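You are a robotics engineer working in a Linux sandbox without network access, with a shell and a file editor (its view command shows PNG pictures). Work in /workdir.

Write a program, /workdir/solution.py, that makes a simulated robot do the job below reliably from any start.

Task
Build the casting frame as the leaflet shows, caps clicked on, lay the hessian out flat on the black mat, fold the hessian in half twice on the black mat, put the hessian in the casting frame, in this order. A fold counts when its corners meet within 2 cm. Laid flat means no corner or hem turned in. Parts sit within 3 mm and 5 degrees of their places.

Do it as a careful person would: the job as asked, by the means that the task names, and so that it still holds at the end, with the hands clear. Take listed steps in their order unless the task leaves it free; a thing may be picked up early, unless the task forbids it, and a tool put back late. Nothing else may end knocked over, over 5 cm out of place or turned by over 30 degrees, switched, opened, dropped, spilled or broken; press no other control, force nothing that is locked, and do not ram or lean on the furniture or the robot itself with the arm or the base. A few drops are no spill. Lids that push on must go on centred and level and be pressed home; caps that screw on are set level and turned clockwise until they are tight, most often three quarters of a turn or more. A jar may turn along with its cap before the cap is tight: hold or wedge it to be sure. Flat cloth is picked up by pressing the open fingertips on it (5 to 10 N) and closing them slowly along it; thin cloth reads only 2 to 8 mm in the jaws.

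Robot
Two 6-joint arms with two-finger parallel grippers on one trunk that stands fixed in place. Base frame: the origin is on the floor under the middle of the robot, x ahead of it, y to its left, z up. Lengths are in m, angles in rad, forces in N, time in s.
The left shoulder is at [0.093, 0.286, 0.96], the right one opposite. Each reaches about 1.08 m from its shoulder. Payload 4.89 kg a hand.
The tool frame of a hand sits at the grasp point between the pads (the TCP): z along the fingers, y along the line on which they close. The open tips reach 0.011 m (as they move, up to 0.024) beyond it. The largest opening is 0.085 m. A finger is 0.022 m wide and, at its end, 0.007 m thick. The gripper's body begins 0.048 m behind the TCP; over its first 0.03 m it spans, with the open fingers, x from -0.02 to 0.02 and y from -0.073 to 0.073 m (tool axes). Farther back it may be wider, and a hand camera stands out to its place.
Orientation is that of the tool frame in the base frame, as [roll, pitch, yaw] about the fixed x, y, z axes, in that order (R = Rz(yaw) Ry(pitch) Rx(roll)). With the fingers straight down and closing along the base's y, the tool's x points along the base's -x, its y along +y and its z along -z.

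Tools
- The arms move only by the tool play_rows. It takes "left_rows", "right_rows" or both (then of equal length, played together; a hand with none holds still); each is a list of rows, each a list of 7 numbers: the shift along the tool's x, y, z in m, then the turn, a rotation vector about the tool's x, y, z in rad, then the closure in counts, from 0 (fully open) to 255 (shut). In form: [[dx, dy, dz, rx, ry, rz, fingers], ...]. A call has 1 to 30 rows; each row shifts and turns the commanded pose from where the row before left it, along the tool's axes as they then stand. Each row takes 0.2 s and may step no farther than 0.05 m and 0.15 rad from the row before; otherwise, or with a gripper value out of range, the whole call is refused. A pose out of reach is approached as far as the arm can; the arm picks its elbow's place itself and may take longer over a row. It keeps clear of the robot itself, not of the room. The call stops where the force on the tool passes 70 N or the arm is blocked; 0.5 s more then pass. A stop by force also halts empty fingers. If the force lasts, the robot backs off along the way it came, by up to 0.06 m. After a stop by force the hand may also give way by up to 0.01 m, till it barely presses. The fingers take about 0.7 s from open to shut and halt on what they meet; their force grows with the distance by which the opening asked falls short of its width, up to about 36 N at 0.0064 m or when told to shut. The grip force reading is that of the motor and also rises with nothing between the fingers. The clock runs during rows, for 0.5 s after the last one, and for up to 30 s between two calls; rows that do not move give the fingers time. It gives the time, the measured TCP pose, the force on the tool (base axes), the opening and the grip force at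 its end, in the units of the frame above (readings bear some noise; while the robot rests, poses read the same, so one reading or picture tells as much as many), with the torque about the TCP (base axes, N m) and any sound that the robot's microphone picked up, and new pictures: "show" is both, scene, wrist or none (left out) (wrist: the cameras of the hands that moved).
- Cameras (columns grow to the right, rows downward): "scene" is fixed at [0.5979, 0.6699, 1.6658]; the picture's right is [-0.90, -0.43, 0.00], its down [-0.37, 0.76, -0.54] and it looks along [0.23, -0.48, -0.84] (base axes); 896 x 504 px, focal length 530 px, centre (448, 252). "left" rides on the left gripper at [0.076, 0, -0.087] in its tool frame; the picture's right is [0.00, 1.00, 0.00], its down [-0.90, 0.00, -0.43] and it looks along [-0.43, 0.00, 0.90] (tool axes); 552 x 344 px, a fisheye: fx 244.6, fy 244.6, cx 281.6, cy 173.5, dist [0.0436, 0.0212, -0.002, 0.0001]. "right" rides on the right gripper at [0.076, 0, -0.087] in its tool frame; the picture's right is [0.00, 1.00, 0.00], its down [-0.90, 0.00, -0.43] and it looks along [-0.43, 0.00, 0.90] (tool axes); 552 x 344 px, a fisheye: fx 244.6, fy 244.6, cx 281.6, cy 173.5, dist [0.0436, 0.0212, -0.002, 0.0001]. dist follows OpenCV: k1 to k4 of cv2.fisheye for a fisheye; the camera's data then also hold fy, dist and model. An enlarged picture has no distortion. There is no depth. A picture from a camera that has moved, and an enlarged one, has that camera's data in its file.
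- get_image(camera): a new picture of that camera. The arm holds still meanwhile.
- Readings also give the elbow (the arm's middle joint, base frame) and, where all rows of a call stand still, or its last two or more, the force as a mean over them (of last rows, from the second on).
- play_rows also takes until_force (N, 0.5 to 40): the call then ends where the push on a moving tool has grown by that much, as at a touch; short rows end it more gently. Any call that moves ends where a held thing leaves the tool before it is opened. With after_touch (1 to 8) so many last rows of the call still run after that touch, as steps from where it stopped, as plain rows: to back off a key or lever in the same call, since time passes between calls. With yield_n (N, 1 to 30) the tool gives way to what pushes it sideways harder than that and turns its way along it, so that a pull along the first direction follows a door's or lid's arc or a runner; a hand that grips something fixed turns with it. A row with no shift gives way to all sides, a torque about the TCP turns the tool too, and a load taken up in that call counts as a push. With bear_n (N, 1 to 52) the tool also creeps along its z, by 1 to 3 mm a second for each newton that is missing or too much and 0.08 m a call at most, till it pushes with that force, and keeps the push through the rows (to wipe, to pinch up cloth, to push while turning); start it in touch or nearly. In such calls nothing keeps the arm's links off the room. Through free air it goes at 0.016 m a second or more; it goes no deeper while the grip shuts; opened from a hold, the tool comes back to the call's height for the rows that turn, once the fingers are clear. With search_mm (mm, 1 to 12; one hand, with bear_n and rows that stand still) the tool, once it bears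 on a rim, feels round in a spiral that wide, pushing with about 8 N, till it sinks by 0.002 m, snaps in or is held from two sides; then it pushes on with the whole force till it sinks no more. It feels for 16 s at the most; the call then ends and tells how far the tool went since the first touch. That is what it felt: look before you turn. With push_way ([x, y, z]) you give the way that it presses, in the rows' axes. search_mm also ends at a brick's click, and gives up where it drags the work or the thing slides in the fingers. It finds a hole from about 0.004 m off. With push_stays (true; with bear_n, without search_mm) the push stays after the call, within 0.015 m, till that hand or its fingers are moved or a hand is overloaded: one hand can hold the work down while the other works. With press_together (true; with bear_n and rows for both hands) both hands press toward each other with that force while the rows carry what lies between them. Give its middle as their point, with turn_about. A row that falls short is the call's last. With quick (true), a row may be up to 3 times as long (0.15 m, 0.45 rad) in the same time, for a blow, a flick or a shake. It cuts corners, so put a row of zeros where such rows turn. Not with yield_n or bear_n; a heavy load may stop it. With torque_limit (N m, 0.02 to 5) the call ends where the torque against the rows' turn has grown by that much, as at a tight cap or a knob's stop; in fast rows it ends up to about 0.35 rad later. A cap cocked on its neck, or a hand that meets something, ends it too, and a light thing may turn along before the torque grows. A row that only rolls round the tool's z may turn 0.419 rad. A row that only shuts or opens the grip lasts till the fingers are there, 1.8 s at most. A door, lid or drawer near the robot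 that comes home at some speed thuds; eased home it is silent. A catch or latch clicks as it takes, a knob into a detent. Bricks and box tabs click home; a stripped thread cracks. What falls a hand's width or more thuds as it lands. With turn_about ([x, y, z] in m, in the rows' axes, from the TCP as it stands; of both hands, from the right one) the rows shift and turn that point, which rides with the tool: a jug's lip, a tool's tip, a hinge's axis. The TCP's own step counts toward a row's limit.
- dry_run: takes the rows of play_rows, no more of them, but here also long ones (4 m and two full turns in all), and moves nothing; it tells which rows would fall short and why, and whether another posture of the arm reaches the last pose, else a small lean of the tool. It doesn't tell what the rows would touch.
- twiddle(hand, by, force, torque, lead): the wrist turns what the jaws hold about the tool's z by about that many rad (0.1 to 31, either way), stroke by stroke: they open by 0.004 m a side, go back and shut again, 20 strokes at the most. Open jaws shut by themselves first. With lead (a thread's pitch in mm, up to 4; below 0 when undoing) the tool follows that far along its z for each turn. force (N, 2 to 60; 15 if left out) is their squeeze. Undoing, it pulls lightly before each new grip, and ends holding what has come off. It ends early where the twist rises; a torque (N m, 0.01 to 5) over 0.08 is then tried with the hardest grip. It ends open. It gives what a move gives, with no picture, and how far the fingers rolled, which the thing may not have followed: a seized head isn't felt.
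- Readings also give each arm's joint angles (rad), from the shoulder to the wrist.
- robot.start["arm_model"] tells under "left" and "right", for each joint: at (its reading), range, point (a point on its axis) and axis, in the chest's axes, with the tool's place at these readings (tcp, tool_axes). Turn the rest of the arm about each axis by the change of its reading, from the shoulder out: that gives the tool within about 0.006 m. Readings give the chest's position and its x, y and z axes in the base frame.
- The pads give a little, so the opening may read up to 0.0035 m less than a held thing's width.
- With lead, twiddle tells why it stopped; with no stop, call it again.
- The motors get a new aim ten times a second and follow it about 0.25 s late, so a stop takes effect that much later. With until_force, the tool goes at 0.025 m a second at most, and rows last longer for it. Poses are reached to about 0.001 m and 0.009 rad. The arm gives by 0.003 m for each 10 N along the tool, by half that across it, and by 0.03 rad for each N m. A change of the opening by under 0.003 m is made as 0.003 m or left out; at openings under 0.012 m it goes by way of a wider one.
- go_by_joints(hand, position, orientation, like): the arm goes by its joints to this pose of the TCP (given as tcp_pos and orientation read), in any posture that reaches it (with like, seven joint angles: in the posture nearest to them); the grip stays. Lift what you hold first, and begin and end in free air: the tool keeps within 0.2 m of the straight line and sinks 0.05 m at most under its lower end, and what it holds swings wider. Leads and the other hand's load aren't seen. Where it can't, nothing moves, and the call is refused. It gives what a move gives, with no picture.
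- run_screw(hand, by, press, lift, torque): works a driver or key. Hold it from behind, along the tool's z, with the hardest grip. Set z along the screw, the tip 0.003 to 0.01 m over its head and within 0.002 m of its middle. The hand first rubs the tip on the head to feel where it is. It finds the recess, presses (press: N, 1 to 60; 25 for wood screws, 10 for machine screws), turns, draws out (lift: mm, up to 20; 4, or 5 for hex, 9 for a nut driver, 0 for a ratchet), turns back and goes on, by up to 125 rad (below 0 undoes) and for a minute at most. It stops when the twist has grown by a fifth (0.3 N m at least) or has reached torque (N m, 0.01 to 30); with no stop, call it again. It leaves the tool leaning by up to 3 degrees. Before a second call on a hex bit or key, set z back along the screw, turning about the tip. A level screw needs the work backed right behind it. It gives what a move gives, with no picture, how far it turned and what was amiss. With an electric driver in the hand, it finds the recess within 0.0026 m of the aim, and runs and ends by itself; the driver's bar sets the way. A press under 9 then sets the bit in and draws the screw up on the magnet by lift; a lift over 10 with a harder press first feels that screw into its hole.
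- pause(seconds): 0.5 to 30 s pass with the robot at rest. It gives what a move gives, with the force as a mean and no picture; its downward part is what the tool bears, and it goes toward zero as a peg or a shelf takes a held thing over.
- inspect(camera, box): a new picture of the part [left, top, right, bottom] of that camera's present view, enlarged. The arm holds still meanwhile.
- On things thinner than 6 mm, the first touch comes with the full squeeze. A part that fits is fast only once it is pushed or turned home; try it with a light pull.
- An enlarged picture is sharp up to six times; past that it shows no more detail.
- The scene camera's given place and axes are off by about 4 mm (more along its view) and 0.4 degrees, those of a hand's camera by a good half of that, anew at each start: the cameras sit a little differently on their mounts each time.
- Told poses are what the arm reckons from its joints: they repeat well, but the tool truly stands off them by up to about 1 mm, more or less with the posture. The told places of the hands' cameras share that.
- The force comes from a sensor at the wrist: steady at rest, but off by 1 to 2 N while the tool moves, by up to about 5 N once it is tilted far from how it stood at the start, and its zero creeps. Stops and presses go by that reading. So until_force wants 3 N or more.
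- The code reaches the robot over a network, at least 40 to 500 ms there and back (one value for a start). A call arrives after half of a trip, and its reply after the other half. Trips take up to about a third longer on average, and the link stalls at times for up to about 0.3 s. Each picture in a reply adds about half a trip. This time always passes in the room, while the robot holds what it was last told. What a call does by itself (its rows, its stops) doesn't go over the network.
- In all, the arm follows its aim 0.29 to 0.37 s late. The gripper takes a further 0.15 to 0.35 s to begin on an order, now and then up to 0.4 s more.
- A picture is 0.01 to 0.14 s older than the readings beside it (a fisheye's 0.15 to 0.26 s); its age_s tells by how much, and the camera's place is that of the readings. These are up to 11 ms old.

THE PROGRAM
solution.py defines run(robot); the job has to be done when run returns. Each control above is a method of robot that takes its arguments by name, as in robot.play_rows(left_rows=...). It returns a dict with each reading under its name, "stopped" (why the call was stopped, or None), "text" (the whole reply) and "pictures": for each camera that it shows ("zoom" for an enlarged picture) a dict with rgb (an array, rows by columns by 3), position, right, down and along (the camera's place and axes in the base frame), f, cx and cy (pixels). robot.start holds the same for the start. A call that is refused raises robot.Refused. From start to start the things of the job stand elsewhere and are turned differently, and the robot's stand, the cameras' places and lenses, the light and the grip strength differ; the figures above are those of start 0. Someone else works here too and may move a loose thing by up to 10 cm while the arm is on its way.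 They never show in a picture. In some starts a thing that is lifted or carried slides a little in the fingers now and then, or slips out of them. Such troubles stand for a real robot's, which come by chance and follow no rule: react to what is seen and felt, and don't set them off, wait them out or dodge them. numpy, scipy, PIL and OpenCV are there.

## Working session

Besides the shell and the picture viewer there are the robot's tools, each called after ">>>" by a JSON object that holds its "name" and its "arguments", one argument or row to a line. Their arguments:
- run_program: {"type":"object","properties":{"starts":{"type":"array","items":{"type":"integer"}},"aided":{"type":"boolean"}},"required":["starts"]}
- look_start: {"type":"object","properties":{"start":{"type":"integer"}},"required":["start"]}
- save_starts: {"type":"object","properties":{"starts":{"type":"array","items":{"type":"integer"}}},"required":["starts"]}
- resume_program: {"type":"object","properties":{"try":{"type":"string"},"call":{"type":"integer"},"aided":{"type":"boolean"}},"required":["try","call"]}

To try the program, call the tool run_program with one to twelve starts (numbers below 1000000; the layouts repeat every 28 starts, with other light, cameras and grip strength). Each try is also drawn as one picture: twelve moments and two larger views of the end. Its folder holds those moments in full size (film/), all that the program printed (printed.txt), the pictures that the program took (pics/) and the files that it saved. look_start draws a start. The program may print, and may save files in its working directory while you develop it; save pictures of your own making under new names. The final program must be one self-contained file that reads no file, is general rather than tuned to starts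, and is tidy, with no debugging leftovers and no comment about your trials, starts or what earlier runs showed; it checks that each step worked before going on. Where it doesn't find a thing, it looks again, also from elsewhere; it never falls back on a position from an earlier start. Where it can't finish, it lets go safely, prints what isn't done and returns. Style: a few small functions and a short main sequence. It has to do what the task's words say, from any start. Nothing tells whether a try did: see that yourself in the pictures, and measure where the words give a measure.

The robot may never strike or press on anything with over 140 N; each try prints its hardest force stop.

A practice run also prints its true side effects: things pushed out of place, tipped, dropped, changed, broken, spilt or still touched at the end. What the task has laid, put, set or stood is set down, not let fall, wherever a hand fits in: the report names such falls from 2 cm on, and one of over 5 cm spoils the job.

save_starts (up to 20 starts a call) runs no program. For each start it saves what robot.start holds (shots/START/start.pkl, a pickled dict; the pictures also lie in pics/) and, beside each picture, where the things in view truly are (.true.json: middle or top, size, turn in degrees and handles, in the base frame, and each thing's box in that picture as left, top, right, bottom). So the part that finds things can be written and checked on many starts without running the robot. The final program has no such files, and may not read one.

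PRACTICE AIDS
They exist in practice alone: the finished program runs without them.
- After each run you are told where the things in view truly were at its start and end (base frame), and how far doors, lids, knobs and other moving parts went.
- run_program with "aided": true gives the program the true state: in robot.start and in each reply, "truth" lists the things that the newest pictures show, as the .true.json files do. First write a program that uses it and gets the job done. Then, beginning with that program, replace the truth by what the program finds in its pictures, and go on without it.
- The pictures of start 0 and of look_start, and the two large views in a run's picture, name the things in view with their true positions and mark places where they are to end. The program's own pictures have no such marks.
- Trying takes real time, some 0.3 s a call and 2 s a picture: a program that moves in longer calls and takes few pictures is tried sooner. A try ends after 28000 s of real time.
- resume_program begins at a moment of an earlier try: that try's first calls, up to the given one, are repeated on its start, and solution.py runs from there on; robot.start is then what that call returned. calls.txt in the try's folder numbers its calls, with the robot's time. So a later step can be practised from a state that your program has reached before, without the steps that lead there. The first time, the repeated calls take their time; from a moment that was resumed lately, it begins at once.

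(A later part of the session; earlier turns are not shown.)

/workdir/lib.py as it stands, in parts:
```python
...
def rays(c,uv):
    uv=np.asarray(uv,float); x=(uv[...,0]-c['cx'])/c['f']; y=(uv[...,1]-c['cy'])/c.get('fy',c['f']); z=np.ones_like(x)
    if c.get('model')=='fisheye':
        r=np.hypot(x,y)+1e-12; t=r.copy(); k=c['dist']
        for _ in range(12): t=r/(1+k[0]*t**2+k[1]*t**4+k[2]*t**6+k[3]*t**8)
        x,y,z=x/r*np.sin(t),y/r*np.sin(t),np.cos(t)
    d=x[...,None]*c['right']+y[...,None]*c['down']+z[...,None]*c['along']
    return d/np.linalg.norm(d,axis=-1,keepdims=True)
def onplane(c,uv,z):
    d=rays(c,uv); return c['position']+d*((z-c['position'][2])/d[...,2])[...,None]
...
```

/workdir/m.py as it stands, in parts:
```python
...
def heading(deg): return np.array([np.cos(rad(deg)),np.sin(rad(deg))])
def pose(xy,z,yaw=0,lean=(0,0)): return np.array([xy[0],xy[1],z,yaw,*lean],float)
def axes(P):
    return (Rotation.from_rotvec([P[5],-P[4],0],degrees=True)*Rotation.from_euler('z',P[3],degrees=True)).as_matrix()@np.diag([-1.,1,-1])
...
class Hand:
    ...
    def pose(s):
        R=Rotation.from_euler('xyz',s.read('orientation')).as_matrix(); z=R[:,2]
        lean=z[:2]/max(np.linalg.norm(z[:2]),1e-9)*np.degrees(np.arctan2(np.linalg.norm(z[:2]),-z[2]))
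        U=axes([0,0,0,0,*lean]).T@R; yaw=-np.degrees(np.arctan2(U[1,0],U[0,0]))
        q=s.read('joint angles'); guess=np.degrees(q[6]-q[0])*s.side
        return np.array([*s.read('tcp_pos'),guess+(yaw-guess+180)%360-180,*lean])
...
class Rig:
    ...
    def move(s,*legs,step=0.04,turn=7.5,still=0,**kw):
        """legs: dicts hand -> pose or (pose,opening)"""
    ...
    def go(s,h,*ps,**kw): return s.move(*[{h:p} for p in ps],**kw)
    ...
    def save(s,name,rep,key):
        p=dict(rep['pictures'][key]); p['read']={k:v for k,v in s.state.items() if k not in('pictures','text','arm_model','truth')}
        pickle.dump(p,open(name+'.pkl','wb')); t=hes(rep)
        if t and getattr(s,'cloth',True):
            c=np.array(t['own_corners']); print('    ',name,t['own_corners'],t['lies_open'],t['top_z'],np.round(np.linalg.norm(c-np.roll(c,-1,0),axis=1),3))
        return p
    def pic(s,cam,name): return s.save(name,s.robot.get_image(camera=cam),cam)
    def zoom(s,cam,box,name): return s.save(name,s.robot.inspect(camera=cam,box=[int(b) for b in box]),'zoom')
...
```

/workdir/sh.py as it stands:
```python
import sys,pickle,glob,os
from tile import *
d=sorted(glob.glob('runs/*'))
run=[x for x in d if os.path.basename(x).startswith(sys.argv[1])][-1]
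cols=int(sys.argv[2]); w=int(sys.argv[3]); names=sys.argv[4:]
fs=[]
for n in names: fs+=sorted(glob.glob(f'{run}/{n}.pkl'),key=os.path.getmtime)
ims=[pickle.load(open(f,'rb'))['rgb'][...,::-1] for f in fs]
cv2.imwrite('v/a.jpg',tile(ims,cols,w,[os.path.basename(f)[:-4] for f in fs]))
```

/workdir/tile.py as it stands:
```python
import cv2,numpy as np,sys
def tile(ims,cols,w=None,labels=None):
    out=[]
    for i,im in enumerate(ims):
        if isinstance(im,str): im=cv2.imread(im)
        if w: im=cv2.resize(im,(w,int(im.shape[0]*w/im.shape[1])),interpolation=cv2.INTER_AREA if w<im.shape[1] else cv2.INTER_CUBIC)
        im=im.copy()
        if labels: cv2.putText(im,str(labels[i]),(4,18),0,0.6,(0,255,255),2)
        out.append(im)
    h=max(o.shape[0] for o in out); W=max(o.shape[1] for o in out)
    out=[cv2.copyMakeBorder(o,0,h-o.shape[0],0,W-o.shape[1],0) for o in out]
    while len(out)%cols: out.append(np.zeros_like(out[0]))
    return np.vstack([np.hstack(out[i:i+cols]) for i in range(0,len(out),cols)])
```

View /workdir/v/b.jpg

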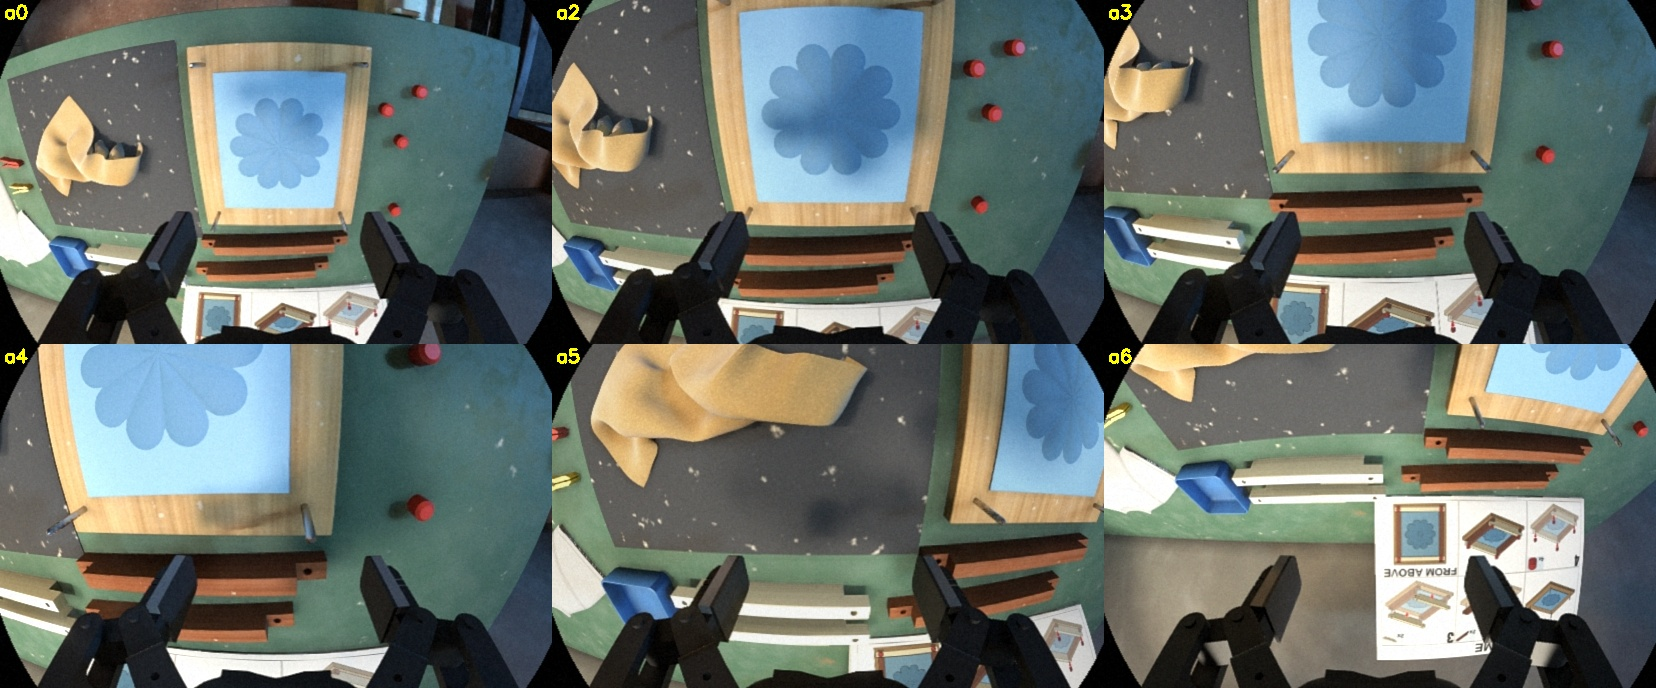

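View /workdir/v/a.jpg

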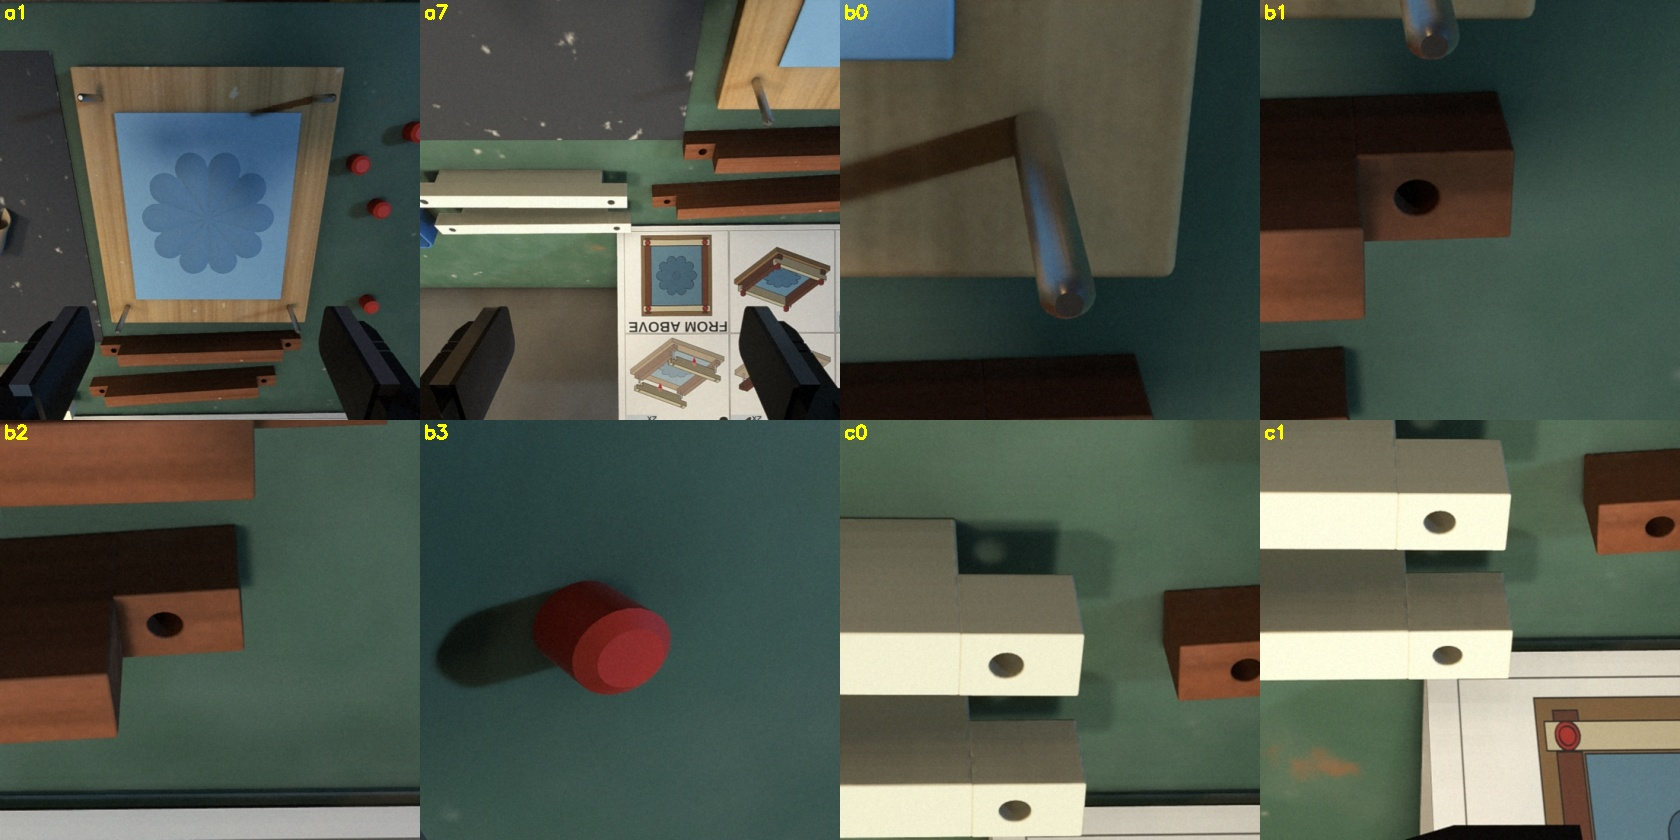

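```bash
cd /workdir && cat > /tmp/a.py <<'EOF'
import pickle,numpy as np,sys
sys.path.insert(0,'/workdir')
from lib import *
d='runs/019_start0/'
L=lambda n:pickle.load(open(d+n+'.pkl','rb'))
s=552/420
def tri(obs):
    A=np.zeros((3,3));b=np.zeros(3)
    for c,uv in obs:
        r=rays(c,np.array(uv,float)); M=np.eye(3)-np.outer(r,r); A+=M; b+=M@c['position']
    return np.linalg.solve(A,b)
b0=L('b0');b1=L('b1');a1=L('a1');c0=L('c0');a7=L('a7')
print(b0['position'],b0['f'],b0['cx'],b0['cy'],b0['rgb'].shape,b0['along'])
print('tip',tri([(b0,np.array([1069-840,299])*s),(a1,np.array([296,330])*s)]))
for z in (0.8,0.805,0.81): print(z,onplane(b0,np.array([1069-840,299])*s,z),onplane(b0,np.array([[1038-840,290],[1096-840,283]])*s,z-0.004))
print('foot',onplane(b0,np.array([[1016-840,130],[1056-840,126]])*s,0.758))
print('base corner',onplane(b0,np.array([[1174-840,276]])*s,0.758),'inlay',onplane(b0,np.array([[953-840,58]])*s,0.761))
print('hole long',onplane(b1,np.array([[1394-1260,197],[1439-1260,197],[1416-1260,179],[1416-1260,215],[1513-1260,152],[1510-1260,236],[1358-1260,156]])*s,0.758))
print('hole short',onplane(c0,np.array([[989-840,665-420],[1024-840,665-420],[1083-840,634-420],[1079-840,695-420],[960-840,632-420]])*s,0.776))
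EOF
python3 /tmp/a.py
```

```text
[0.8107 0.3808 0.9168] 1640.1 99.2 237.5 (552, 552, 3) [ 0.4296 -0.0016 -0.9031]
tip [0.8859 0.3976 0.7923]
0.8 [0.8805 0.3973 0.8   ] [[0.8817 0.3943 0.796 ]
 [0.8808 0.4007 0.796 ]]
0.805 [0.8775 0.3966 0.805 ] [[0.8787 0.3937 0.801 ]
 [0.8779 0.3999 0.801 ]]
0.81 [0.8745 0.3958 0.81  ] [[0.8758 0.3932 0.806 ]
 [0.875  0.3991 0.806 ]]
foot [[0.8785 0.3944 0.758 ]
 [0.8779 0.3999 0.758 ]]
base corner [[0.9016 0.4183 0.758 ]] inlay [[0.8669 0.3855 0.761 ]]
hole long [[0.9368 0.3976 0.758 ]
 [0.9368 0.4052 0.758 ]
 [0.9331 0.4011 0.758 ]
 [0.9406 0.4015 0.758 ]
 [0.9276 0.4168 0.758 ]
 [0.9451 0.4177 0.758 ]
 [0.9284 0.3914 0.758 ]]
hole short [[0.9947 0.0974 0.776 ]
 [0.9947 0.1049 0.776 ]
 [0.9856 0.1169 0.776 ]
 [1.0037 0.1173 0.776 ]
 [0.9852 0.091  0.776 ]]
```

```bash
cd /workdir && python3 - <<'EOF'
import pickle,numpy as np,json,glob
np.set_printoptions(precision=3,suppress=True,linewidth=200)
for s in range(28):
    d=pickle.load(open(f'shots/{s}/start.pkl','rb')); T={}
    for f in glob.glob(f'shots/{s}/pics/*.true.json'):
        for t in json.load(open(f))['things']:
            if 'centre' in t: T[(t['name'],tuple(t['centre']))]=t
    o=lambda n:sorted([(*t['centre'][:2],t['yaw']) for k,t in T.items() if k[0]==n])
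    print(s,np.array(d['left_tcp_pos']),np.array(d['right_tcp_pos']),o('long fence'),o('short fence'),[c[:2] for c in o('pin cap')])
EOF
cat > solution.py <<'EOF'
import sys; sys.path.insert(0,'/workdir')
from m import *
def run(robot):
    g=Rig(robot); g.cloth=False; L,R=g.left,g.right
    g.move({R:pose((0.55,-0.35),1.05,0),L:pose((0.85,0.25),1.12,0,(10,0))})
    r=robot.inspect(camera='left',box=[281-150,0,281+150,300]); g.save('over',r,'zoom'); T=r['truth']; pickle.dump(T,open('truth.pk','wb')); g.pic('left','raw')
    C=np.array([0.77,0.305])
    for i,(yaw,z,tilt) in enumerate([(0,0.93,0),(-80,0.97,12),(-150,0.92,0),(-40,1.0,-10),(75,0.95,15)]):
        P=pose(C,z,yaw,-tilt*heading(yaw)); A=axes(P); cam=P[:3]+A@[0.076,0,-0.087]; aim=A@[-0.26,0,0.97]; hit=cam+aim*(0.761-cam[2])/aim[2]
        P[:2]+=C-hit[:2]; g.go(L,P); g.zoom('left',[281-130,0,281+130,260],'cal%d'%i)
    for n,k in(('long fence',0),('short fence',1)):
        t=min([t for t in T if t['name']==n],key=lambda t:t['centre'][0])
        g.go(L,pose(np.array(t['centre'][:2])+[0,0.03],0.87,t['yaw'])); g.zoom('left',[281-160,0,281+160,320],'hov%d'%k)
    t=[t for t in T if t['name']=='pin cap'][0]
    g.go(L,pose(t['centre'],0.87,-90),pose(t['centre'],0.82,-90)); g.zoom('left',[281-100,70,281+100,270],'cap')
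EOF
```

```text
0 [0.639 0.425 1.043] [ 0.554 -0.089  1.086] [(0.94, 0.295, -88.0), (1.006, 0.27, -85.0)] [(0.992, 0.01, -90.0), (1.041, 0.014, -89.0)] [(0.69, 0.499), (0.719, 0.451), (0.764, 0.481), (0.882, 0.496)]
1 [0.505 0.421 1.021] [ 0.626 -0.149  1.039] [(0.947, 0.317, -89.0), (1.003, 0.32, -91.0)] [(0.977, 0.056, -92.0), (1.025, 0.028, -92.0)] [(0.654, 0.462), (0.71, 0.489), (0.808, 0.453), (0.947, 0.47)]
2 [0.533 0.479 1.029] [ 0.589 -0.127  1.026] [(0.936, 0.335, -96.0), (1.018, 0.332, -93.0)] [(0.979, 0.015, -86.0), (1.033, 0.025, -94.0)] [(0.642, 0.46), (0.733, 0.477), (0.804, 0.496), (0.852, 0.492)]
3 [0.51  0.401 1.067] [ 0.544 -0.135  1.078] [(0.944, 0.293, -92.0), (1.025, 0.327, -75.0)] [(0.984, 0.016, -93.0), (1.044, 0.019, -88.0)] [(0.687, 0.496), (0.723, 0.47), (0.872, 0.49), (0.924, 0.457)]
4 [0.535 0.42  1.036] [ 0.558 -0.058  1.042] [(0.937, 0.266, -89.0), (1.011, 0.34, -80.0)] [(0.994, 0.053, -89.0), (1.046, 0.035, -92.0)] [(0.688, 0.491), (0.717, 0.454), (0.734, 0.499), (0.872, 0.452)]
5 [0.601 0.484 1.075] [ 0.473 -0.039  1.11 ] [(0.934, 0.347, -86.0), (0.993, 0.315, -97.0)] [(0.987, 0.051, -88.0), (1.03, 0.02, -90.0)] [(0.646, 0.475), (0.706, 0.49), (0.774, 0.486), (0.828, 0.503)]
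6 [0.587 0.412 1.063] [ 0.557 -0.062  1.076] [(0.948, 0.293, -88.0), (1.025, 0.312, -103.0)] [(0.981, 0.041, -92.0), (1.03, 0.056, -93.0)] [(0.62, 0.449), (0.746, 0.497), (0.749, 0.456), (0.942, 0.473)]
7 [0.484 0.421 1.062] [ 0.553 -0.091  1.023] [(0.943, 0.278, -85.0), (0.998, 0.296, -86.0)] [(0.982, 0.015, -92.0), (1.03, 0.02, -90.0)] [(0.642, 0.486), (0.697, 0.462), (0.74, 0.494), (0.921, 0.476)]
8 [0.526 0.365 1.08 ] [ 0.551 -0.104  1.075] [(0.953, 0.33, -88.0), (1.026, 0.291, -91.0)] [(0.985, 0.023, -88.0), (1.03, 0.02, -90.0)] [(0.656, 0.474), (0.733, 0.471), (0.806, 0.451), (0.921, 0.483)]
9 [0.65  0.401 1.022] [ 0.557 -0.062  1.021] [(0.958, 0.301, -90.0), (0.993, 0.302, -90.0)] [(0.987, 0.039, -95.0), (1.03, 0.02, -90.0)] [(0.662, 0.451), (0.716, 0.491), (0.801, 0.481), (0.843, 0.459)]
10 [0.519 0.41  1.081] [ 0.605 -0.079  1.036] [(0.953, 0.342, -88.0), (1.017, 0.282, -96.0)] [(0.98, 0.02, -90.0), (1.03, 0.02, -90.0)] [(0.634, 0.468), (0.753, 0.497), (0.811, 0.475), (0.893, 0.449)]
11 [0.602 0.361 1.02 ] [ 0.555 -0.078  1.069] [(0.939, 0.339, -89.0), (1.011, 0.31, -96.0)] [(0.977, 0.027, -90.0), (1.012, 0.051, -90.0)] [(0.674, 0.468), (0.71, 0.507), (0.76, 0.472), (0.869, 0.5)]
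12 [0.514 0.422 1.025] [ 0.553 -0.094  1.072] [(0.939, 0.346, -89.0), (1.008, 0.295, -93.0)] [(0.985, 0.018, -95.0), (1.032, 0.027, -90.0)] [(0.633, 0.465), (0.685, 0.471), (0.752, 0.497), (0.793, 0.481)]
13 [0.455 0.387 1.076] [ 0.545 -0.129  1.093] [(0.953, 0.307, -92.0), (1.035, 0.297, -90.0)] [(0.992, 0.048, -92.0), (1.031, 0.048, -90.0)] [(0.64, 0.452), (0.789, 0.464), (0.809, 0.508), (0.95, 0.473)]
14 [0.485 0.377 1.087] [ 0.606 -0.054  1.016] [(0.951, 0.282, -91.0), (0.991, 0.344, -92.0)] [(0.987, 0.015, -85.0), (1.03, 0.02, -90.0)] [(0.68, 0.445), (0.754, 0.458), (0.757, 0.508), (0.845, 0.449)]
15 [0.57  0.394 1.093] [ 0.557 -0.058  1.033] [(0.933, 0.284, -87.0), (1.007, 0.314, -94.0)] [(0.988, 0.039, -91.0), (1.03, 0.029, -91.0)] [(0.758, 0.463), (0.76, 0.505), (0.816, 0.489), (0.963, 0.45)]
16 [0.474 0.397 1.048] [ 0.555 -0.078  1.095] [(0.928, 0.333, -89.0), (1.004, 0.333, -87.0)] [(0.991, 0.029, -89.0), (1.029, 0.067, -91.0)] [(0.641, 0.483), (0.718, 0.5), (0.749, 0.458), (0.794, 0.508)]
17 [0.639 0.488 1.032] [ 0.543 -0.142  1.106] [(0.949, 0.314, -84.0), (1.011, 0.283, -86.0)] [(0.975, 0.011, -89.0), (1.015, 0.007, -91.0)] [(0.709, 0.494), (0.715, 0.455), (0.794, 0.461), (0.879, 0.46)]
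18 [0.493 0.409 1.054] [ 0.555 -0.084  1.002] [(0.949, 0.306, -91.0), (0.997, 0.288, -88.0)] [(0.989, 0.013, -94.0), (1.03, 0.02, -90.0)] [(0.652, 0.47), (0.696, 0.483), (0.737, 0.486), (0.904, 0.493)]
19 [0.638 0.494 1.048] [ 0.622 -0.13   1.016] [(0.94, 0.294, -90.0), (1.012, 0.315, -87.0)] [(0.98, 0.031, -89.0), (1.023, 0.041, -91.0)] [(0.718, 0.467), (0.769, 0.462), (0.8, 0.502), (0.817, 0.454)]
20 [0.518 0.415 1.1  ] [ 0.472 -0.044  1.099] [(0.943, 0.307, -85.0), (1.016, 0.297, -94.0)] [(0.982, 0.033, -92.0), (1.03, 0.02, -90.0)] [(0.664, 0.466), (0.726, 0.473), (0.803, 0.48), (0.958, 0.467)]
21 [0.615 0.453 1.108] [ 0.541 -0.145  1.05 ] [(0.946, 0.31, -91.0), (1.039, 0.287, -100.0)] [(0.978, 0.024, -88.0), (1.049, 0.033, -98.0)] [(0.649, 0.495), (0.707, 0.483), (0.762, 0.505), (0.924, 0.462)]
22 [0.529 0.313 1.003] [ 0.554 -0.086  1.045] [(0.945, 0.285, -90.0), (0.994, 0.323, -95.0)] [(0.98, 0.02, -90.0), (1.017, 0.07, -91.0)] [(0.737, 0.504), (0.796, 0.505), (0.876, 0.487), (0.924, 0.448)]
23 [0.595 0.472 1.09 ] [ 0.473 -0.04   1.101] [(0.957, 0.294, -91.0), (1.03, 0.302, -77.0)] [(0.988, 0.007, -88.0), (1.043, 0.05, -97.0)] [(0.669, 0.47), (0.761, 0.466), (0.844, 0.463), (0.848, 0.503)]
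24 [0.514 0.36  1.007] [ 0.546 -0.129  1.039] [(0.955, 0.317, -91.0), (1.025, 0.269, -80.0)] [(0.975, 0.02, -88.0), (1.022, 0.012, -91.0)] [(0.722, 0.496), (0.813, 0.452), (0.826, 0.505), (0.915, 0.48)]
25 [0.668 0.411 1.035] [ 0.559 -0.044  1.052] [(0.945, 0.285, -90.0), (1.0, 0.31, -94.0)] [(0.98, 0.02, -90.0), (1.04, 0.059, -89.0)] [(0.699, 0.458), (0.739, 0.452), (0.787, 0.507), (0.894, 0.469)]
26 [0.536 0.378 1.112] [ 0.553 -0.092  1.037] [(0.948, 0.29, -86.0), (1.002, 0.281, -93.0)] [(0.983, 0.006, -88.0), (1.03, 0.029, -91.0)] [(0.643, 0.479), (0.705, 0.476), (0.82, 0.478), (0.952, 0.444)]
27 [0.618 0.469 1.111] [ 0.554 -0.089  1.058] [(0.953, 0.309, -93.0), (1.01, 0.301, -93.0)] [(0.982, 0.039, -93.0), (1.024, 0.028, -89.0)] [(0.632, 0.473), (0.717, 0.505), (0.851, 0.457), (0.899, 0.448)]
```

>>> {"name": "run_program", "arguments": {
  "starts": [0,1,2,3,4,5,6,7,8,9,10,11],
  "aided": true
}}

```text
start 0: the program ran to its end; ended at 30 s after 19 calls; force stops 0; side effects: none; picture: runs/020_start0/film.png
truly, at the start (base frame, m): long fence middle [0.94, 0.295, 0.758], turned -88.0 degrees; short fence middle [0.992, 0.01, 0.758], turned -90.0 degrees; long fence middle [1.006, 0.27, 0.758], turned -85.0 degrees; short fence middle [1.041, 0.014, 0.758], turned -89.0 degrees; pin cap middle [0.69, 0.499, 0.749], turned 3.0 degrees; pin cap middle [0.764, 0.481, 0.749], turned -34.0 degrees; pin cap middle [0.719, 0.451, 0.749], turned 1.0 degrees; pin cap middle [0.882, 0.496, 0.749], turned -22.0 degrees; hessian middle [0.782, -0.016, 0.759], its own corners [[0.764, 0.093, 0.743], [0.796, -0.004, 0.743], [0.867, -0.114, 0.743], [0.679, -0.031, 0.743]], 35% lying open; black mat top [0.785, -0.015, 0.742], turned -90.0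 degrees; casting frame top [0.77, 0.305, 0.761], turned -90.0 degrees; red peg middle [0.79, -0.26, 0.748], turned -95.0 degrees
truly, at the end (base frame, m): long fence middle [0.94, 0.295, 0.758], turned -88.0 degrees; short fence middle [0.992, 0.01, 0.758], turned -90.0 degrees; long fence middle [1.006, 0.27, 0.758], turned -85.0 degrees; short fence middle [1.041, 0.014, 0.758], turned -89.0 degrees; pin cap middle [0.69, 0.499, 0.749], turned 3.0 degrees; pin cap middle [0.764, 0.481, 0.749], turned -34.0 degrees; pin cap middle [0.719, 0.451, 0.749], turned 1.0 degrees; pin cap middle [0.882, 0.496, 0.749], turned -22.0 degrees; hessian middle [0.782, -0.016, 0.759], its own corners [[0.764, 0.093, 0.743], [0.796, -0.004, 0.743], [0.867, -0.114, 0.743], [0.679, -0.031, 0.743]], 35% lying open; black mat top [0.785, -0.015, 0.742], turned -90.0 degrees; casting frame top [0.77, 0.305, 0.761], turned -90.0 degrees; red peg middle [0.79, -0.26, 0.748], turned -95.0 degrees; yellow peg middle [0.85, -0.26, 0.748], turned -86.0 degrees

start 1: the program ran to its end; ended at 35 s after 19 calls; force stops 0; side effects: none; picture: runs/020_start1/film.png
truly, at the start (base frame, m): long fence middle [0.947, 0.317, 0.758], turned -89.0 degrees; short fence middle [0.977, 0.056, 0.758], turned -92.0 degrees; long fence middle [1.003, 0.32, 0.758], turned -91.0 degrees; short fence middle [1.025, 0.028, 0.758], turned -92.0 degrees; pin cap middle [0.654, 0.462, 0.749], turned 1.0 degrees; pin cap middle [0.71, 0.489, 0.749], turned 7.0 degrees; pin cap middle [0.808, 0.453, 0.749], turned 16.0 degrees; pin cap middle [0.947, 0.47, 0.749], turned -6.0 degrees; hessian middle [0.782, -0.016, 0.759], its own corners [[0.764, 0.093, 0.743], [0.796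, -0.004, 0.743], [0.867, -0.114, 0.743], [0.679, -0.031, 0.743]], 35% lying open; black mat top [0.785, -0.015, 0.742], turned -90.0 degrees; casting frame top [0.77, 0.305, 0.761], turned -90.0 degrees; red peg middle [0.79, -0.26, 0.748], turned -95.0 degrees; yellow peg middle [0.85, -0.26, 0.748], turned -86.0 degrees
truly, at the end (base frame, m): long fence middle [0.947, 0.317, 0.758], turned -89.0 degrees; short fence middle [0.977, 0.056, 0.758], turned -92.0 degrees; long fence middle [1.003, 0.32, 0.758], turned -91.0 degrees; short fence middle [1.025, 0.028, 0.758], turned -92.0 degrees; pin cap middle [0.654, 0.462, 0.749], turned 1.0 degrees; pin cap middle [0.71, 0.489, 0.749], turned 7.0 degrees; pin cap middle [0.808, 0.453, 0.749], turned 16.0 degrees; pin cap middle [0.947, 0.47, 0.749], turned -6.0 degrees; hessian middle [0.782, -0.016, 0.759], its own corners [[0.764, 0.093, 0.743], [0.796, -0.004, 0.743], [0.867, -0.114, 0.743], [0.679, -0.031, 0.743]], 35% lying open; black mat top [0.785, -0.015, 0.742], turned -90.0 degrees; casting frame top [0.77, 0.305, 0.761], turned -90.0 degrees; red peg middle [0.79, -0.26, 0.748], turned -95.0 degrees; yellow peg middle [0.85, -0.26, 0.748], turned -86.0 degrees

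start 2: the program ran to its end; ended at 37 s after 19 calls; force stops 0; side effects: none; picture: runs/020_start2/film.png
truly, at the start (base frame, m): long fence middle [0.936, 0.335, 0.758], turned -96.0 degrees; short fence middle [0.979, 0.015, 0.758], turned -86.0 degrees; long fence middle [1.018, 0.332, 0.758], turned -93.0 degrees; short fence middle [1.033, 0.025, 0.758], turned -94.0 degrees; pin cap middle [0.642, 0.46, 0.749], turned -31.0 degrees; pin cap middle [0.733, 0.477, 0.749], turned 5.0 degrees; pin cap middle [0.804, 0.496, 0.749], turned 8.0 degrees; pin cap middle [0.852, 0.492, 0.749], turned -10.0 degrees; hessian middle [0.782, -0.016, 0.759], its own corners [[0.764, 0.093, 0.743], [0.796, -0.004, 0.743], [0.867, -0.114, 0.743], [0.679, -0.031, 0.743]], 35% lying open; black mat top [0.785, -0.015, 0.742], turned -90.0 degrees; casting frame top [0.77, 0.305, 0.761], turned -90.0 degrees; red peg middle [0.79, -0.26, 0.748], turned -95.0 degrees; yellow peg middle [0.85, -0.26, 0.748], turned -86.0 degrees
truly, at the end (base frame, m): long fence middle [0.936, 0.335, 0.758], turned -96.0 degrees; short fence middle [0.979, 0.015, 0.758], turned -86.0 degrees; long fence middle [1.018, 0.332, 0.758], turned -93.0 degrees; short fence middle [1.033, 0.025, 0.758], turned -94.0 degrees; pin cap middle [0.642, 0.46, 0.749], turned -31.0 degrees; pin cap middle [0.733, 0.477, 0.749], turned 5.0 degrees; pin cap middle [0.804, 0.496, 0.749], turned 8.0 degrees; pin cap middle [0.852, 0.492, 0.749], turned -10.0 degrees; hessian middle [0.782, -0.016, 0.759], its own corners [[0.764, 0.093, 0.743], [0.796, -0.004, 0.743], [0.867, -0.114, 0.743], [0.679, -0.031, 0.743]], 35% lying open; black mat top [0.785, -0.015, 0.742],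 turned -90.0 degrees; casting frame top [0.77, 0.305, 0.761], turned -90.0 degrees; red peg middle [0.79, -0.26, 0.748], turned -95.0 degrees; yellow peg middle [0.85, -0.26, 0.748], turned -86.0 degrees

start 3: the program ran to its end; ended at 32 s after 19 calls; force stops 0; side effects: none; picture: runs/020_start3/film.png
truly, at the start (base frame, m): long fence middle [0.944, 0.293, 0.759], turned -92.0 degrees; short fence middle [0.984, 0.016, 0.758], turned -93.0 degrees; long fence middle [1.025, 0.327, 0.758], turned -75.0 degrees; short fence middle [1.044, 0.019, 0.758], turned -88.0 degrees; pin cap middle [0.723, 0.47, 0.749], turned 18.0 degrees; pin cap middle [0.687, 0.496, 0.749], turned 1.0 degrees; pin cap middle [0.924, 0.457, 0.749], turned 5.0 degrees; pin cap middle [0.872, 0.49, 0.749], turned 31.0 degrees; hessian middle [0.782, -0.016, 0.759], its own corners [[0.764, 0.093, 0.743], [0.796, -0.004, 0.743], [0.867, -0.114, 0.743], [0.679, -0.031, 0.743]], 35% lying open; black mat top [0.785, -0.015, 0.742], turned -90.0 degrees; casting frame top [0.77, 0.305, 0.761], turned -90.0 degrees; red peg middle [0.79, -0.26, 0.748], turned -95.0 degrees
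truly, at the end (base frame, m): long fence middle [0.944, 0.293, 0.759], turned -92.0 degrees; short fence middle [0.984, 0.016, 0.758], turned -93.0 degrees; long fence middle [1.025, 0.327, 0.758], turned -75.0 degrees; short fence middle [1.044, 0.019, 0.758], turned -88.0 degrees; pin cap middle [0.723, 0.47, 0.749], turned 18.0 degrees; pin cap middle [0.687, 0.496, 0.749], turned 1.0 degrees; pin cap middle [0.924, 0.457, 0.749], turned 5.0 degrees; pin cap middle [0.872, 0.49, 0.749], turned 31.0 degrees; hessian middle [0.782, -0.016, 0.759], its own corners [[0.764, 0.093, 0.743], [0.796, -0.004, 0.743], [0.867, -0.114, 0.743], [0.679, -0.031, 0.743]], 35% lying open; black mat top [0.785, -0.015, 0.742], turned -90.0 degrees; casting frame top [0.77, 0.305, 0.761], turned -90.0 degrees; red peg middle [0.79, -0.26, 0.748], turned -95.0 degrees; yellow peg middle [0.85, -0.26, 0.748], turned -86.0 degrees

start 4: the program ran to its end; ended at 39 s after 19 calls; force stops 0; side effects: none; picture: runs/020_start4/film.png
truly, at the start (base frame, m): long fence middle [0.937, 0.266, 0.759], turned -89.0 degrees; short fence middle [0.994, 0.053, 0.758], turned -89.0 degrees; long fence middle [1.011, 0.34, 0.758], turned -80.0 degrees; short fence middle [1.046, 0.035, 0.758], turned -92.0 degrees; pin cap middle [0.717, 0.454, 0.749], turned 26.0 degrees; pin cap middle [0.734, 0.499, 0.749], turned -10.0 degrees; pin cap middle [0.688, 0.491, 0.749], turned -3.0 degrees; pin cap middle [0.872, 0.452, 0.749], turned 25.0 degrees; hessian middle [0.782, -0.016, 0.759], its own corners [[0.764, 0.093, 0.743], [0.796, -0.004, 0.743], [0.867, -0.114, 0.743], [0.679, -0.031, 0.743]], 35% lying open; black mat top [0.785, -0.015, 0.742],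 turned -90.0 degrees; casting frame top [0.77, 0.305, 0.761], turned -90.0 degrees; red peg middle [0.79, -0.26, 0.748], turned -95.0 degrees
truly, at the end (base frame, m): long fence middle [0.937, 0.266, 0.759], turned -89.0 degrees; short fence middle [0.994, 0.053, 0.758], turned -89.0 degrees; long fence middle [1.011, 0.34, 0.758], turned -80.0 degrees; short fence middle [1.046, 0.035, 0.758], turned -92.0 degrees; pin cap middle [0.717, 0.454, 0.749], turned 26.0 degrees; pin cap middle [0.734, 0.499, 0.749], turned -10.0 degrees; pin cap middle [0.688, 0.491, 0.749], turned -3.0 degrees; pin cap middle [0.872, 0.452, 0.749], turned 25.0 degrees; hessian middle [0.782, -0.016, 0.759], its own corners [[0.764, 0.093, 0.743], [0.796, -0.004, 0.743], [0.867, -0.114, 0.743], [0.679, -0.031, 0.743]], 35% lying open; black mat top [0.785, -0.015, 0.742], turned -90.0 degrees; casting frame top [0.77, 0.305, 0.761], turned -90.0 degrees; red peg middle [0.79, -0.26, 0.748], turned -95.0 degrees; yellow peg middle [0.85, -0.26, 0.748], turned -86.0 degrees

start 5: the program ran to its end; ended at 40 s after 19 calls; force stops 0; side effects: none; picture: runs/020_start5/film.png
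truly, at the start (base frame, m): long fence middle [0.934, 0.347, 0.758], turned -86.0 degrees; short fence middle [0.987, 0.051, 0.758], turned -88.0 degrees; long fence middle [0.993, 0.315, 0.758], turned -97.0 degrees; short fence middle [1.03, 0.02, 0.758], turned -90.0 degrees; pin cap middle [0.646, 0.475, 0.749], turned -5.0 degrees; pin cap middle [0.774, 0.486, 0.749], turned -21.0 degrees; pin cap middle [0.706, 0.49, 0.749], turned 7.0 degrees; pin cap middle [0.828, 0.503, 0.749], turned -2.0 degrees; hessian middle [0.782, -0.016, 0.759], its own corners [[0.764, 0.093, 0.743], [0.796, -0.004, 0.743], [0.867, -0.114, 0.743], [0.679, -0.031, 0.743]], 35% lying open; black mat top [0.785, -0.015, 0.742], turned -90.0 degrees; casting frame top [0.77, 0.305, 0.761], turned -90.0 degrees
truly, at the end (base frame, m): long fence middle [0.934, 0.347, 0.758], turned -86.0 degrees; short fence middle [0.987, 0.051, 0.758], turned -88.0 degrees; long fence middle [0.993, 0.315, 0.758], turned -97.0 degrees; short fence middle [1.03, 0.02, 0.758], turned -90.0 degrees; pin cap middle [0.646, 0.475, 0.749], turned -5.0 degrees; pin cap middle [0.774, 0.486, 0.749], turned -21.0 degrees; pin cap middle [0.706, 0.49, 0.749], turned 7.0 degrees; pin cap middle [0.828, 0.503, 0.749], turned -2.0 degrees; hessian middle [0.782, -0.016, 0.759], its own corners [[0.764, 0.093, 0.743], [0.796, -0.004, 0.743], [0.867, -0.114, 0.743], [0.679, -0.031, 0.743]], 35% lying open; black mat top [0.785, -0.015, 0.742], turned -90.0 degrees; casting frame top [0.77, 0.305, 0.761], turned -90.0 degrees; red peg middle [0.79, -0.26, 0.748], turned -95.0 degrees; yellow peg middle [0.85, -0.26, 0.748], turned -86.0 degrees

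start 6: the program ran to its end; ended at 31 s after 19 calls; force stops 0; side effects: none; picture: runs/020_start6/film.png
truly, at the start (base frame, m): long fence middle [0.948, 0.293, 0.759], turned -88.0 degrees; short fence middle [0.981, 0.041, 0.758], turned -92.0 degrees; long fence middle [1.025, 0.312, 0.758], turned -103.0 degrees; short fence middle [1.03, 0.056, 0.758], turned -93.0 degrees; pin cap middle [0.62, 0.449, 0.749], turned 13.0 degrees; pin cap middle [0.749, 0.456, 0.749], turned -32.0 degrees; pin cap middle [0.746, 0.497, 0.749], turned 23.0 degrees; pin cap middle [0.942, 0.473, 0.749], turned 10.0 degrees; hessian middle [0.782, -0.016, 0.759], its own corners [[0.764, 0.093, 0.743], [0.796, -0.004, 0.743], [0.867, -0.114, 0.743], [0.679, -0.031, 0.743]], 35% lying open; black mat top [0.785, -0.015, 0.742], turned -90.0 degrees; casting frame top [0.77, 0.305, 0.761], turned -90.0 degrees; red peg middle [0.79, -0.26, 0.748], turned -95.0 degrees
truly, at the end (base frame, m): long fence middle [0.948, 0.293, 0.759], turned -88.0 degrees; short fence middle [0.981, 0.041, 0.758], turned -92.0 degrees; long fence middle [1.025, 0.312, 0.758], turned -103.0 degrees; short fence middle [1.03, 0.056, 0.758], turned -93.0 degrees; pin cap middle [0.62, 0.449, 0.749], turned 13.0 degrees; pin cap middle [0.749, 0.456, 0.749], turned -32.0 degrees; pin cap middle [0.746, 0.497, 0.749], turned 23.0 degrees; pin cap middle [0.942, 0.473, 0.749], turned 10.0 degrees; hessian middle [0.782, -0.016, 0.759], its own corners [[0.764, 0.093, 0.743], [0.796, -0.004, 0.743], [0.867, -0.114, 0.743], [0.679, -0.031, 0.743]], 35% lying open; black mat top [0.785, -0.015, 0.742], turned -90.0 degrees; casting frame top [0.77, 0.305, 0.761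], turned -90.0 degrees; red peg middle [0.79, -0.26, 0.748], turned -95.0 degrees; yellow peg middle [0.85, -0.26, 0.748], turned -86.0 degrees

start 7: the program ran to its end; ended at 32 s after 19 calls; force stops 0; side effects: none; picture: runs/020_start7/film.png
truly, at the start (base frame, m): long fence middle [0.943, 0.278, 0.759], turned -85.0 degrees; short fence middle [0.982, 0.015, 0.758], turned -92.0 degrees; long fence middle [0.998, 0.296, 0.758], turned -86.0 degrees; short fence middle [1.03, 0.02, 0.758], turned -90.0 degrees; pin cap middle [0.642, 0.486, 0.749], turned -10.0 degrees; pin cap middle [0.697, 0.462, 0.749], turned -15.0 degrees; pin cap middle [0.921, 0.476, 0.749], turned 12.0 degrees; pin cap middle [0.74, 0.494, 0.749], turned -4.0 degrees; hessian middle [0.782, -0.016, 0.759], its own corners [[0.764, 0.093, 0.743], [0.796, -0.004, 0.743], [0.867, -0.114, 0.743], [0.679, -0.031, 0.743]], 35% lying open; black mat top [0.785, -0.015, 0.742], turned -90.0 degrees; casting frame top [0.77, 0.305, 0.761], turned -90.0 degrees; red peg middle [0.79, -0.26, 0.748], turned -95.0 degrees; yellow peg middle [0.85, -0.26, 0.748], turned -86.0 degrees
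truly, at the end (base frame, m): long fence middle [0.943, 0.278, 0.759], turned -85.0 degrees; short fence middle [0.982, 0.015, 0.758], turned -92.0 degrees; long fence middle [0.998, 0.296, 0.758], turned -86.0 degrees; short fence middle [1.03, 0.02, 0.758], turned -90.0 degrees; pin cap middle [0.642, 0.486, 0.749], turned -10.0 degrees; pin cap middle [0.697, 0.462, 0.749], turned -15.0 degrees; pin cap middle [0.921, 0.476, 0.749], turned 12.0 degrees; pin cap middle [0.74, 0.494, 0.749], turned -4.0 degrees; hessian middle [0.782, -0.016, 0.759], its own corners [[0.764, 0.093, 0.743], [0.796, -0.004, 0.743], [0.867, -0.114, 0.743], [0.679, -0.031, 0.743]], 35% lying open; black mat top [0.785, -0.015, 0.742], turned -90.0 degrees; casting frame top [0.77, 0.305, 0.761], turned -90.0 degrees; red peg middle [0.79, -0.26, 0.748], turned -95.0 degrees; yellow peg middle [0.85, -0.26, 0.748], turned -86.0 degrees

start 8: the program ran to its end; ended at 43 s after 19 calls; force stops 0; side effects: none; picture: runs/020_start8/film.png
truly, at the start (base frame, m): long fence middle [0.953, 0.33, 0.758], turned -88.0 degrees; short fence middle [0.985, 0.023, 0.758], turned -88.0 degrees; long fence middle [1.026, 0.291, 0.758], turned -91.0 degrees; short fence middle [1.03, 0.02, 0.758], turned -90.0 degrees; pin cap middle [0.656, 0.474, 0.749], turned -30.0 degrees; pin cap middle [0.733, 0.471, 0.749], turned -27.0 degrees; pin cap middle [0.806, 0.451, 0.749], turned 3.0 degrees; pin cap middle [0.921, 0.483, 0.749], turned -10.0 degrees; hessian middle [0.782, -0.016, 0.759], its own corners [[0.764, 0.093, 0.743], [0.796, -0.004, 0.743], [0.867, -0.114, 0.743], [0.679, -0.031, 0.743]], 35% lying open; black mat top [0.785, -0.015, 0.742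], turned -90.0 degrees; casting frame top [0.77, 0.305, 0.761], turned -90.0 degrees; red peg middle [0.79, -0.26, 0.748], turned -95.0 degrees
truly, at the end (base frame, m): long fence middle [0.953, 0.33, 0.758], turned -88.0 degrees; short fence middle [0.985, 0.023, 0.758], turned -88.0 degrees; long fence middle [1.026, 0.291, 0.758], turned -91.0 degrees; short fence middle [1.03, 0.02, 0.758], turned -90.0 degrees; pin cap middle [0.71, 0.538, 0.749], turned -26.0 degrees; pin cap middle [0.733, 0.471, 0.749], turned -27.0 degrees; pin cap middle [0.806, 0.451, 0.749], turned 3.0 degrees; pin cap middle [0.921, 0.483, 0.749], turned -10.0 degrees; hessian middle [0.782, -0.016, 0.759], its own corners [[0.764, 0.093, 0.743], [0.796, -0.004, 0.743], [0.867, -0.114, 0.743], [0.679, -0.031, 0.743]], 35% lying open; black mat top [0.785, -0.015, 0.742], turned -90.0 degrees; casting frame top [0.77, 0.305, 0.761], turned -90.0 degrees; red peg middle [0.79, -0.26, 0.748], turned -95.0 degrees; yellow peg middle [0.85, -0.26, 0.748], turned -86.0 degrees

start 9: the program ran to its end; ended at 30 s after 19 calls; force stops 0; side effects: none; picture: runs/020_start9/film.png
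truly, at the start (base frame, m): long fence middle [0.958, 0.301, 0.758], turned -90.0 degrees; short fence middle [0.987, 0.039, 0.758], turned -95.0 degrees; long fence middle [0.993, 0.302, 0.758], turned -90.0 degrees; short fence middle [1.03, 0.02, 0.758], turned -90.0 degrees; pin cap middle [0.662, 0.451, 0.749], turned 19.0 degrees; pin cap middle [0.716, 0.491, 0.749], turned 28.0 degrees; pin cap middle [0.801, 0.481, 0.749], turned -32.0 degrees; pin cap middle [0.843, 0.459, 0.749], turned 21.0 degrees; hessian middle [0.782, -0.016, 0.759], its own corners [[0.764, 0.093, 0.743], [0.796, -0.004, 0.743], [0.867, -0.114, 0.743], [0.679, -0.031, 0.743]], 35% lying open; black mat top [0.785, -0.015, 0.742], turned -90.0 degrees; casting frame top [0.77, 0.305, 0.761], turned -90.0 degrees; red peg middle [0.79, -0.26, 0.748], turned -95.0 degrees; yellow peg middle [0.85, -0.26, 0.748], turned -86.0 degrees
truly, at the end (base frame, m): long fence middle [0.958, 0.301, 0.758], turned -90.0 degrees; short fence middle [0.987, 0.039, 0.758], turned -95.0 degrees; long fence middle [0.993, 0.302, 0.758], turned -90.0 degrees; short fence middle [1.03, 0.02, 0.758], turned -90.0 degrees; pin cap middle [0.662, 0.451, 0.749], turned 19.0 degrees; pin cap middle [0.716, 0.491, 0.749], turned 28.0 degrees; pin cap middle [0.801, 0.481, 0.749], turned -32.0 degrees; pin cap middle [0.843, 0.459, 0.749], turned 21.0 degrees; hessian middle [0.782, -0.016, 0.759], its own corners [[0.764, 0.093, 0.743], [0.796, -0.004, 0.743], [0.867, -0.114, 0.743], [0.679, -0.031, 0.743]], 35% lying open; black mat top [0.785, -0.015, 0.742], turned -90.0 degrees; casting frame top [0.77, 0.305, 0.761], turned -90.0 degrees; red peg middle [0.79, -0.26, 0.748], turned -95.0 degrees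; yellow peg middle [0.85, -0.26, 0.748], turned -86.0 degrees

start 10: the program ran to its end; ended at 32 s after 19 calls; force stops 0; side effects: none; picture: runs/020_start10/film.png
truly, at the start (base frame, m): long fence middle [0.953, 0.342, 0.758], turned -88.0 degrees; short fence middle [0.98, 0.02, 0.758], turned -90.0 degrees; long fence middle [1.017, 0.282, 0.758], turned -96.0 degrees; short fence middle [1.03, 0.02, 0.758], turned -90.0 degrees; pin cap middle [0.634, 0.468, 0.749], turned 38.0 degrees; pin cap middle [0.753, 0.497, 0.749], turned 8.0 degrees; pin cap middle [0.811, 0.475, 0.749], turned 1.0 degrees; pin cap middle [0.893, 0.449, 0.749], turned -10.0 degrees; hessian middle [0.782, -0.016, 0.759], its own corners [[0.764, 0.093, 0.743], [0.796, -0.004, 0.743], [0.867, -0.114, 0.743], [0.679, -0.031, 0.743]], 35% lying open; black mat top [0.785, -0.015, 0.742], turned -90.0 degrees; casting frame top [0.77, 0.305, 0.761], turned -90.0 degrees; red peg middle [0.79, -0.26, 0.748], turned -95.0 degrees; yellow peg middle [0.85, -0.26, 0.748], turned -86.0 degrees
truly, at the end (base frame, m): long fence middle [0.953, 0.342, 0.758], turned -88.0 degrees; short fence middle [0.98, 0.02, 0.758], turned -90.0 degrees; long fence middle [1.017, 0.282, 0.758], turned -96.0 degrees; short fence middle [1.03, 0.02, 0.758], turned -90.0 degrees; pin cap middle [0.634, 0.468, 0.749], turned 38.0 degrees; pin cap middle [0.753, 0.497, 0.749], turned 8.0 degrees; pin cap middle [0.811, 0.475, 0.749], turned 1.0 degrees; pin cap middle [0.893, 0.449, 0.749], turned -10.0 degrees; hessian middle [0.782, -0.016, 0.759], its own corners [[0.764, 0.093, 0.743], [0.796, -0.004, 0.743], [0.867, -0.114, 0.743], [0.679, -0.031, 0.743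]], 35% lying open; black mat top [0.785, -0.015, 0.742], turned -90.0 degrees; casting frame top [0.77, 0.305, 0.761], turned -90.0 degrees; red peg middle [0.79, -0.26, 0.748], turned -95.0 degrees; yellow peg middle [0.85, -0.26, 0.748], turned -86.0 degrees

start 11: the program ran to its end; ended at 33 s after 19 calls; force stops 0; side effects: none; picture: runs/020_start11/film.png
truly, at the start (base frame, m): long fence middle [0.939, 0.339, 0.758], turned -89.0 degrees; short fence middle [0.977, 0.027, 0.758], turned -90.0 degrees; long fence middle [1.011, 0.31, 0.758], turned -96.0 degrees; short fence middle [1.012, 0.051, 0.758], turned -90.0 degrees; pin cap middle [0.71, 0.507, 0.749], turned -17.0 degrees; pin cap middle [0.674, 0.468, 0.749], turned -26.0 degrees; pin cap middle [0.76, 0.472, 0.749], turned 24.0 degrees; pin cap middle [0.869, 0.5, 0.749], turned 18.0 degrees; hessian middle [0.782, -0.016, 0.759], its own corners [[0.764, 0.093, 0.743], [0.796, -0.004, 0.743], [0.867, -0.114, 0.743], [0.679, -0.031, 0.743]], 35% lying open; black mat top [0.785, -0.015, 0.742], turned -90.0 degrees; casting frame top [0.77, 0.305, 0.761], turned -90.0 degrees; red peg middle [0.79, -0.26, 0.748], turned -95.0 degrees
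truly, at the end (base frame, m): long fence middle [0.939, 0.339, 0.758], turned -89.0 degrees; short fence middle [0.977, 0.027, 0.758], turned -90.0 degrees; long fence middle [1.011, 0.31, 0.758], turned -96.0 degrees; short fence middle [1.012, 0.051, 0.758], turned -90.0 degrees; pin cap middle [0.71, 0.507, 0.749], turned -17.0 degrees; pin cap middle [0.674, 0.468, 0.749], turned -26.0 degrees; pin cap middle [0.76, 0.472, 0.749], turned 24.0 degrees; pin cap middle [0.869, 0.5, 0.749], turned 18.0 degrees; hessian middle [0.782, -0.016, 0.759], its own corners [[0.764, 0.093, 0.743], [0.796, -0.004, 0.743], [0.867, -0.114, 0.743], [0.679, -0.031, 0.743]], 35% lying open; black mat top [0.785, -0.015, 0.742], turned -90.0 degrees; casting frame top [0.77, 0.305, 0.761], turned -90.0 degrees; red peg middle [0.79, -0.26, 0.748], turned -95.0 degrees; yellow peg middle [0.85, -0.26, 0.748], turned -86.0 degrees
```

```bash
cd /workdir && cat > ms.py <<'EOF'
import sys,pickle,glob,os
from tile import *
cols=int(sys.argv[2]); w=int(sys.argv[3]); fs=[]
for r in sorted(glob.glob(f'runs/{sys.argv[1]}*'),key=lambda p:int(p.split('start')[1])):
    for n in sys.argv[4:]: fs+=sorted(glob.glob(f'{r}/{n}.pkl'),key=os.path.getmtime)
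ims=[pickle.load(open(f,'rb'))['rgb'][...,::-1] for f in fs]
cv2.imwrite('v/a.jpg',tile(ims,cols,w,[f.split('start')[1][:-4] for f in fs]))
EOF
python3 ms.py 020 4 400 over; cp v/a.jpg v/b.jpg; python3 sh.py 020_start3 4 350 'cal?' 'hov?' cap
```

```text
(no output)
```

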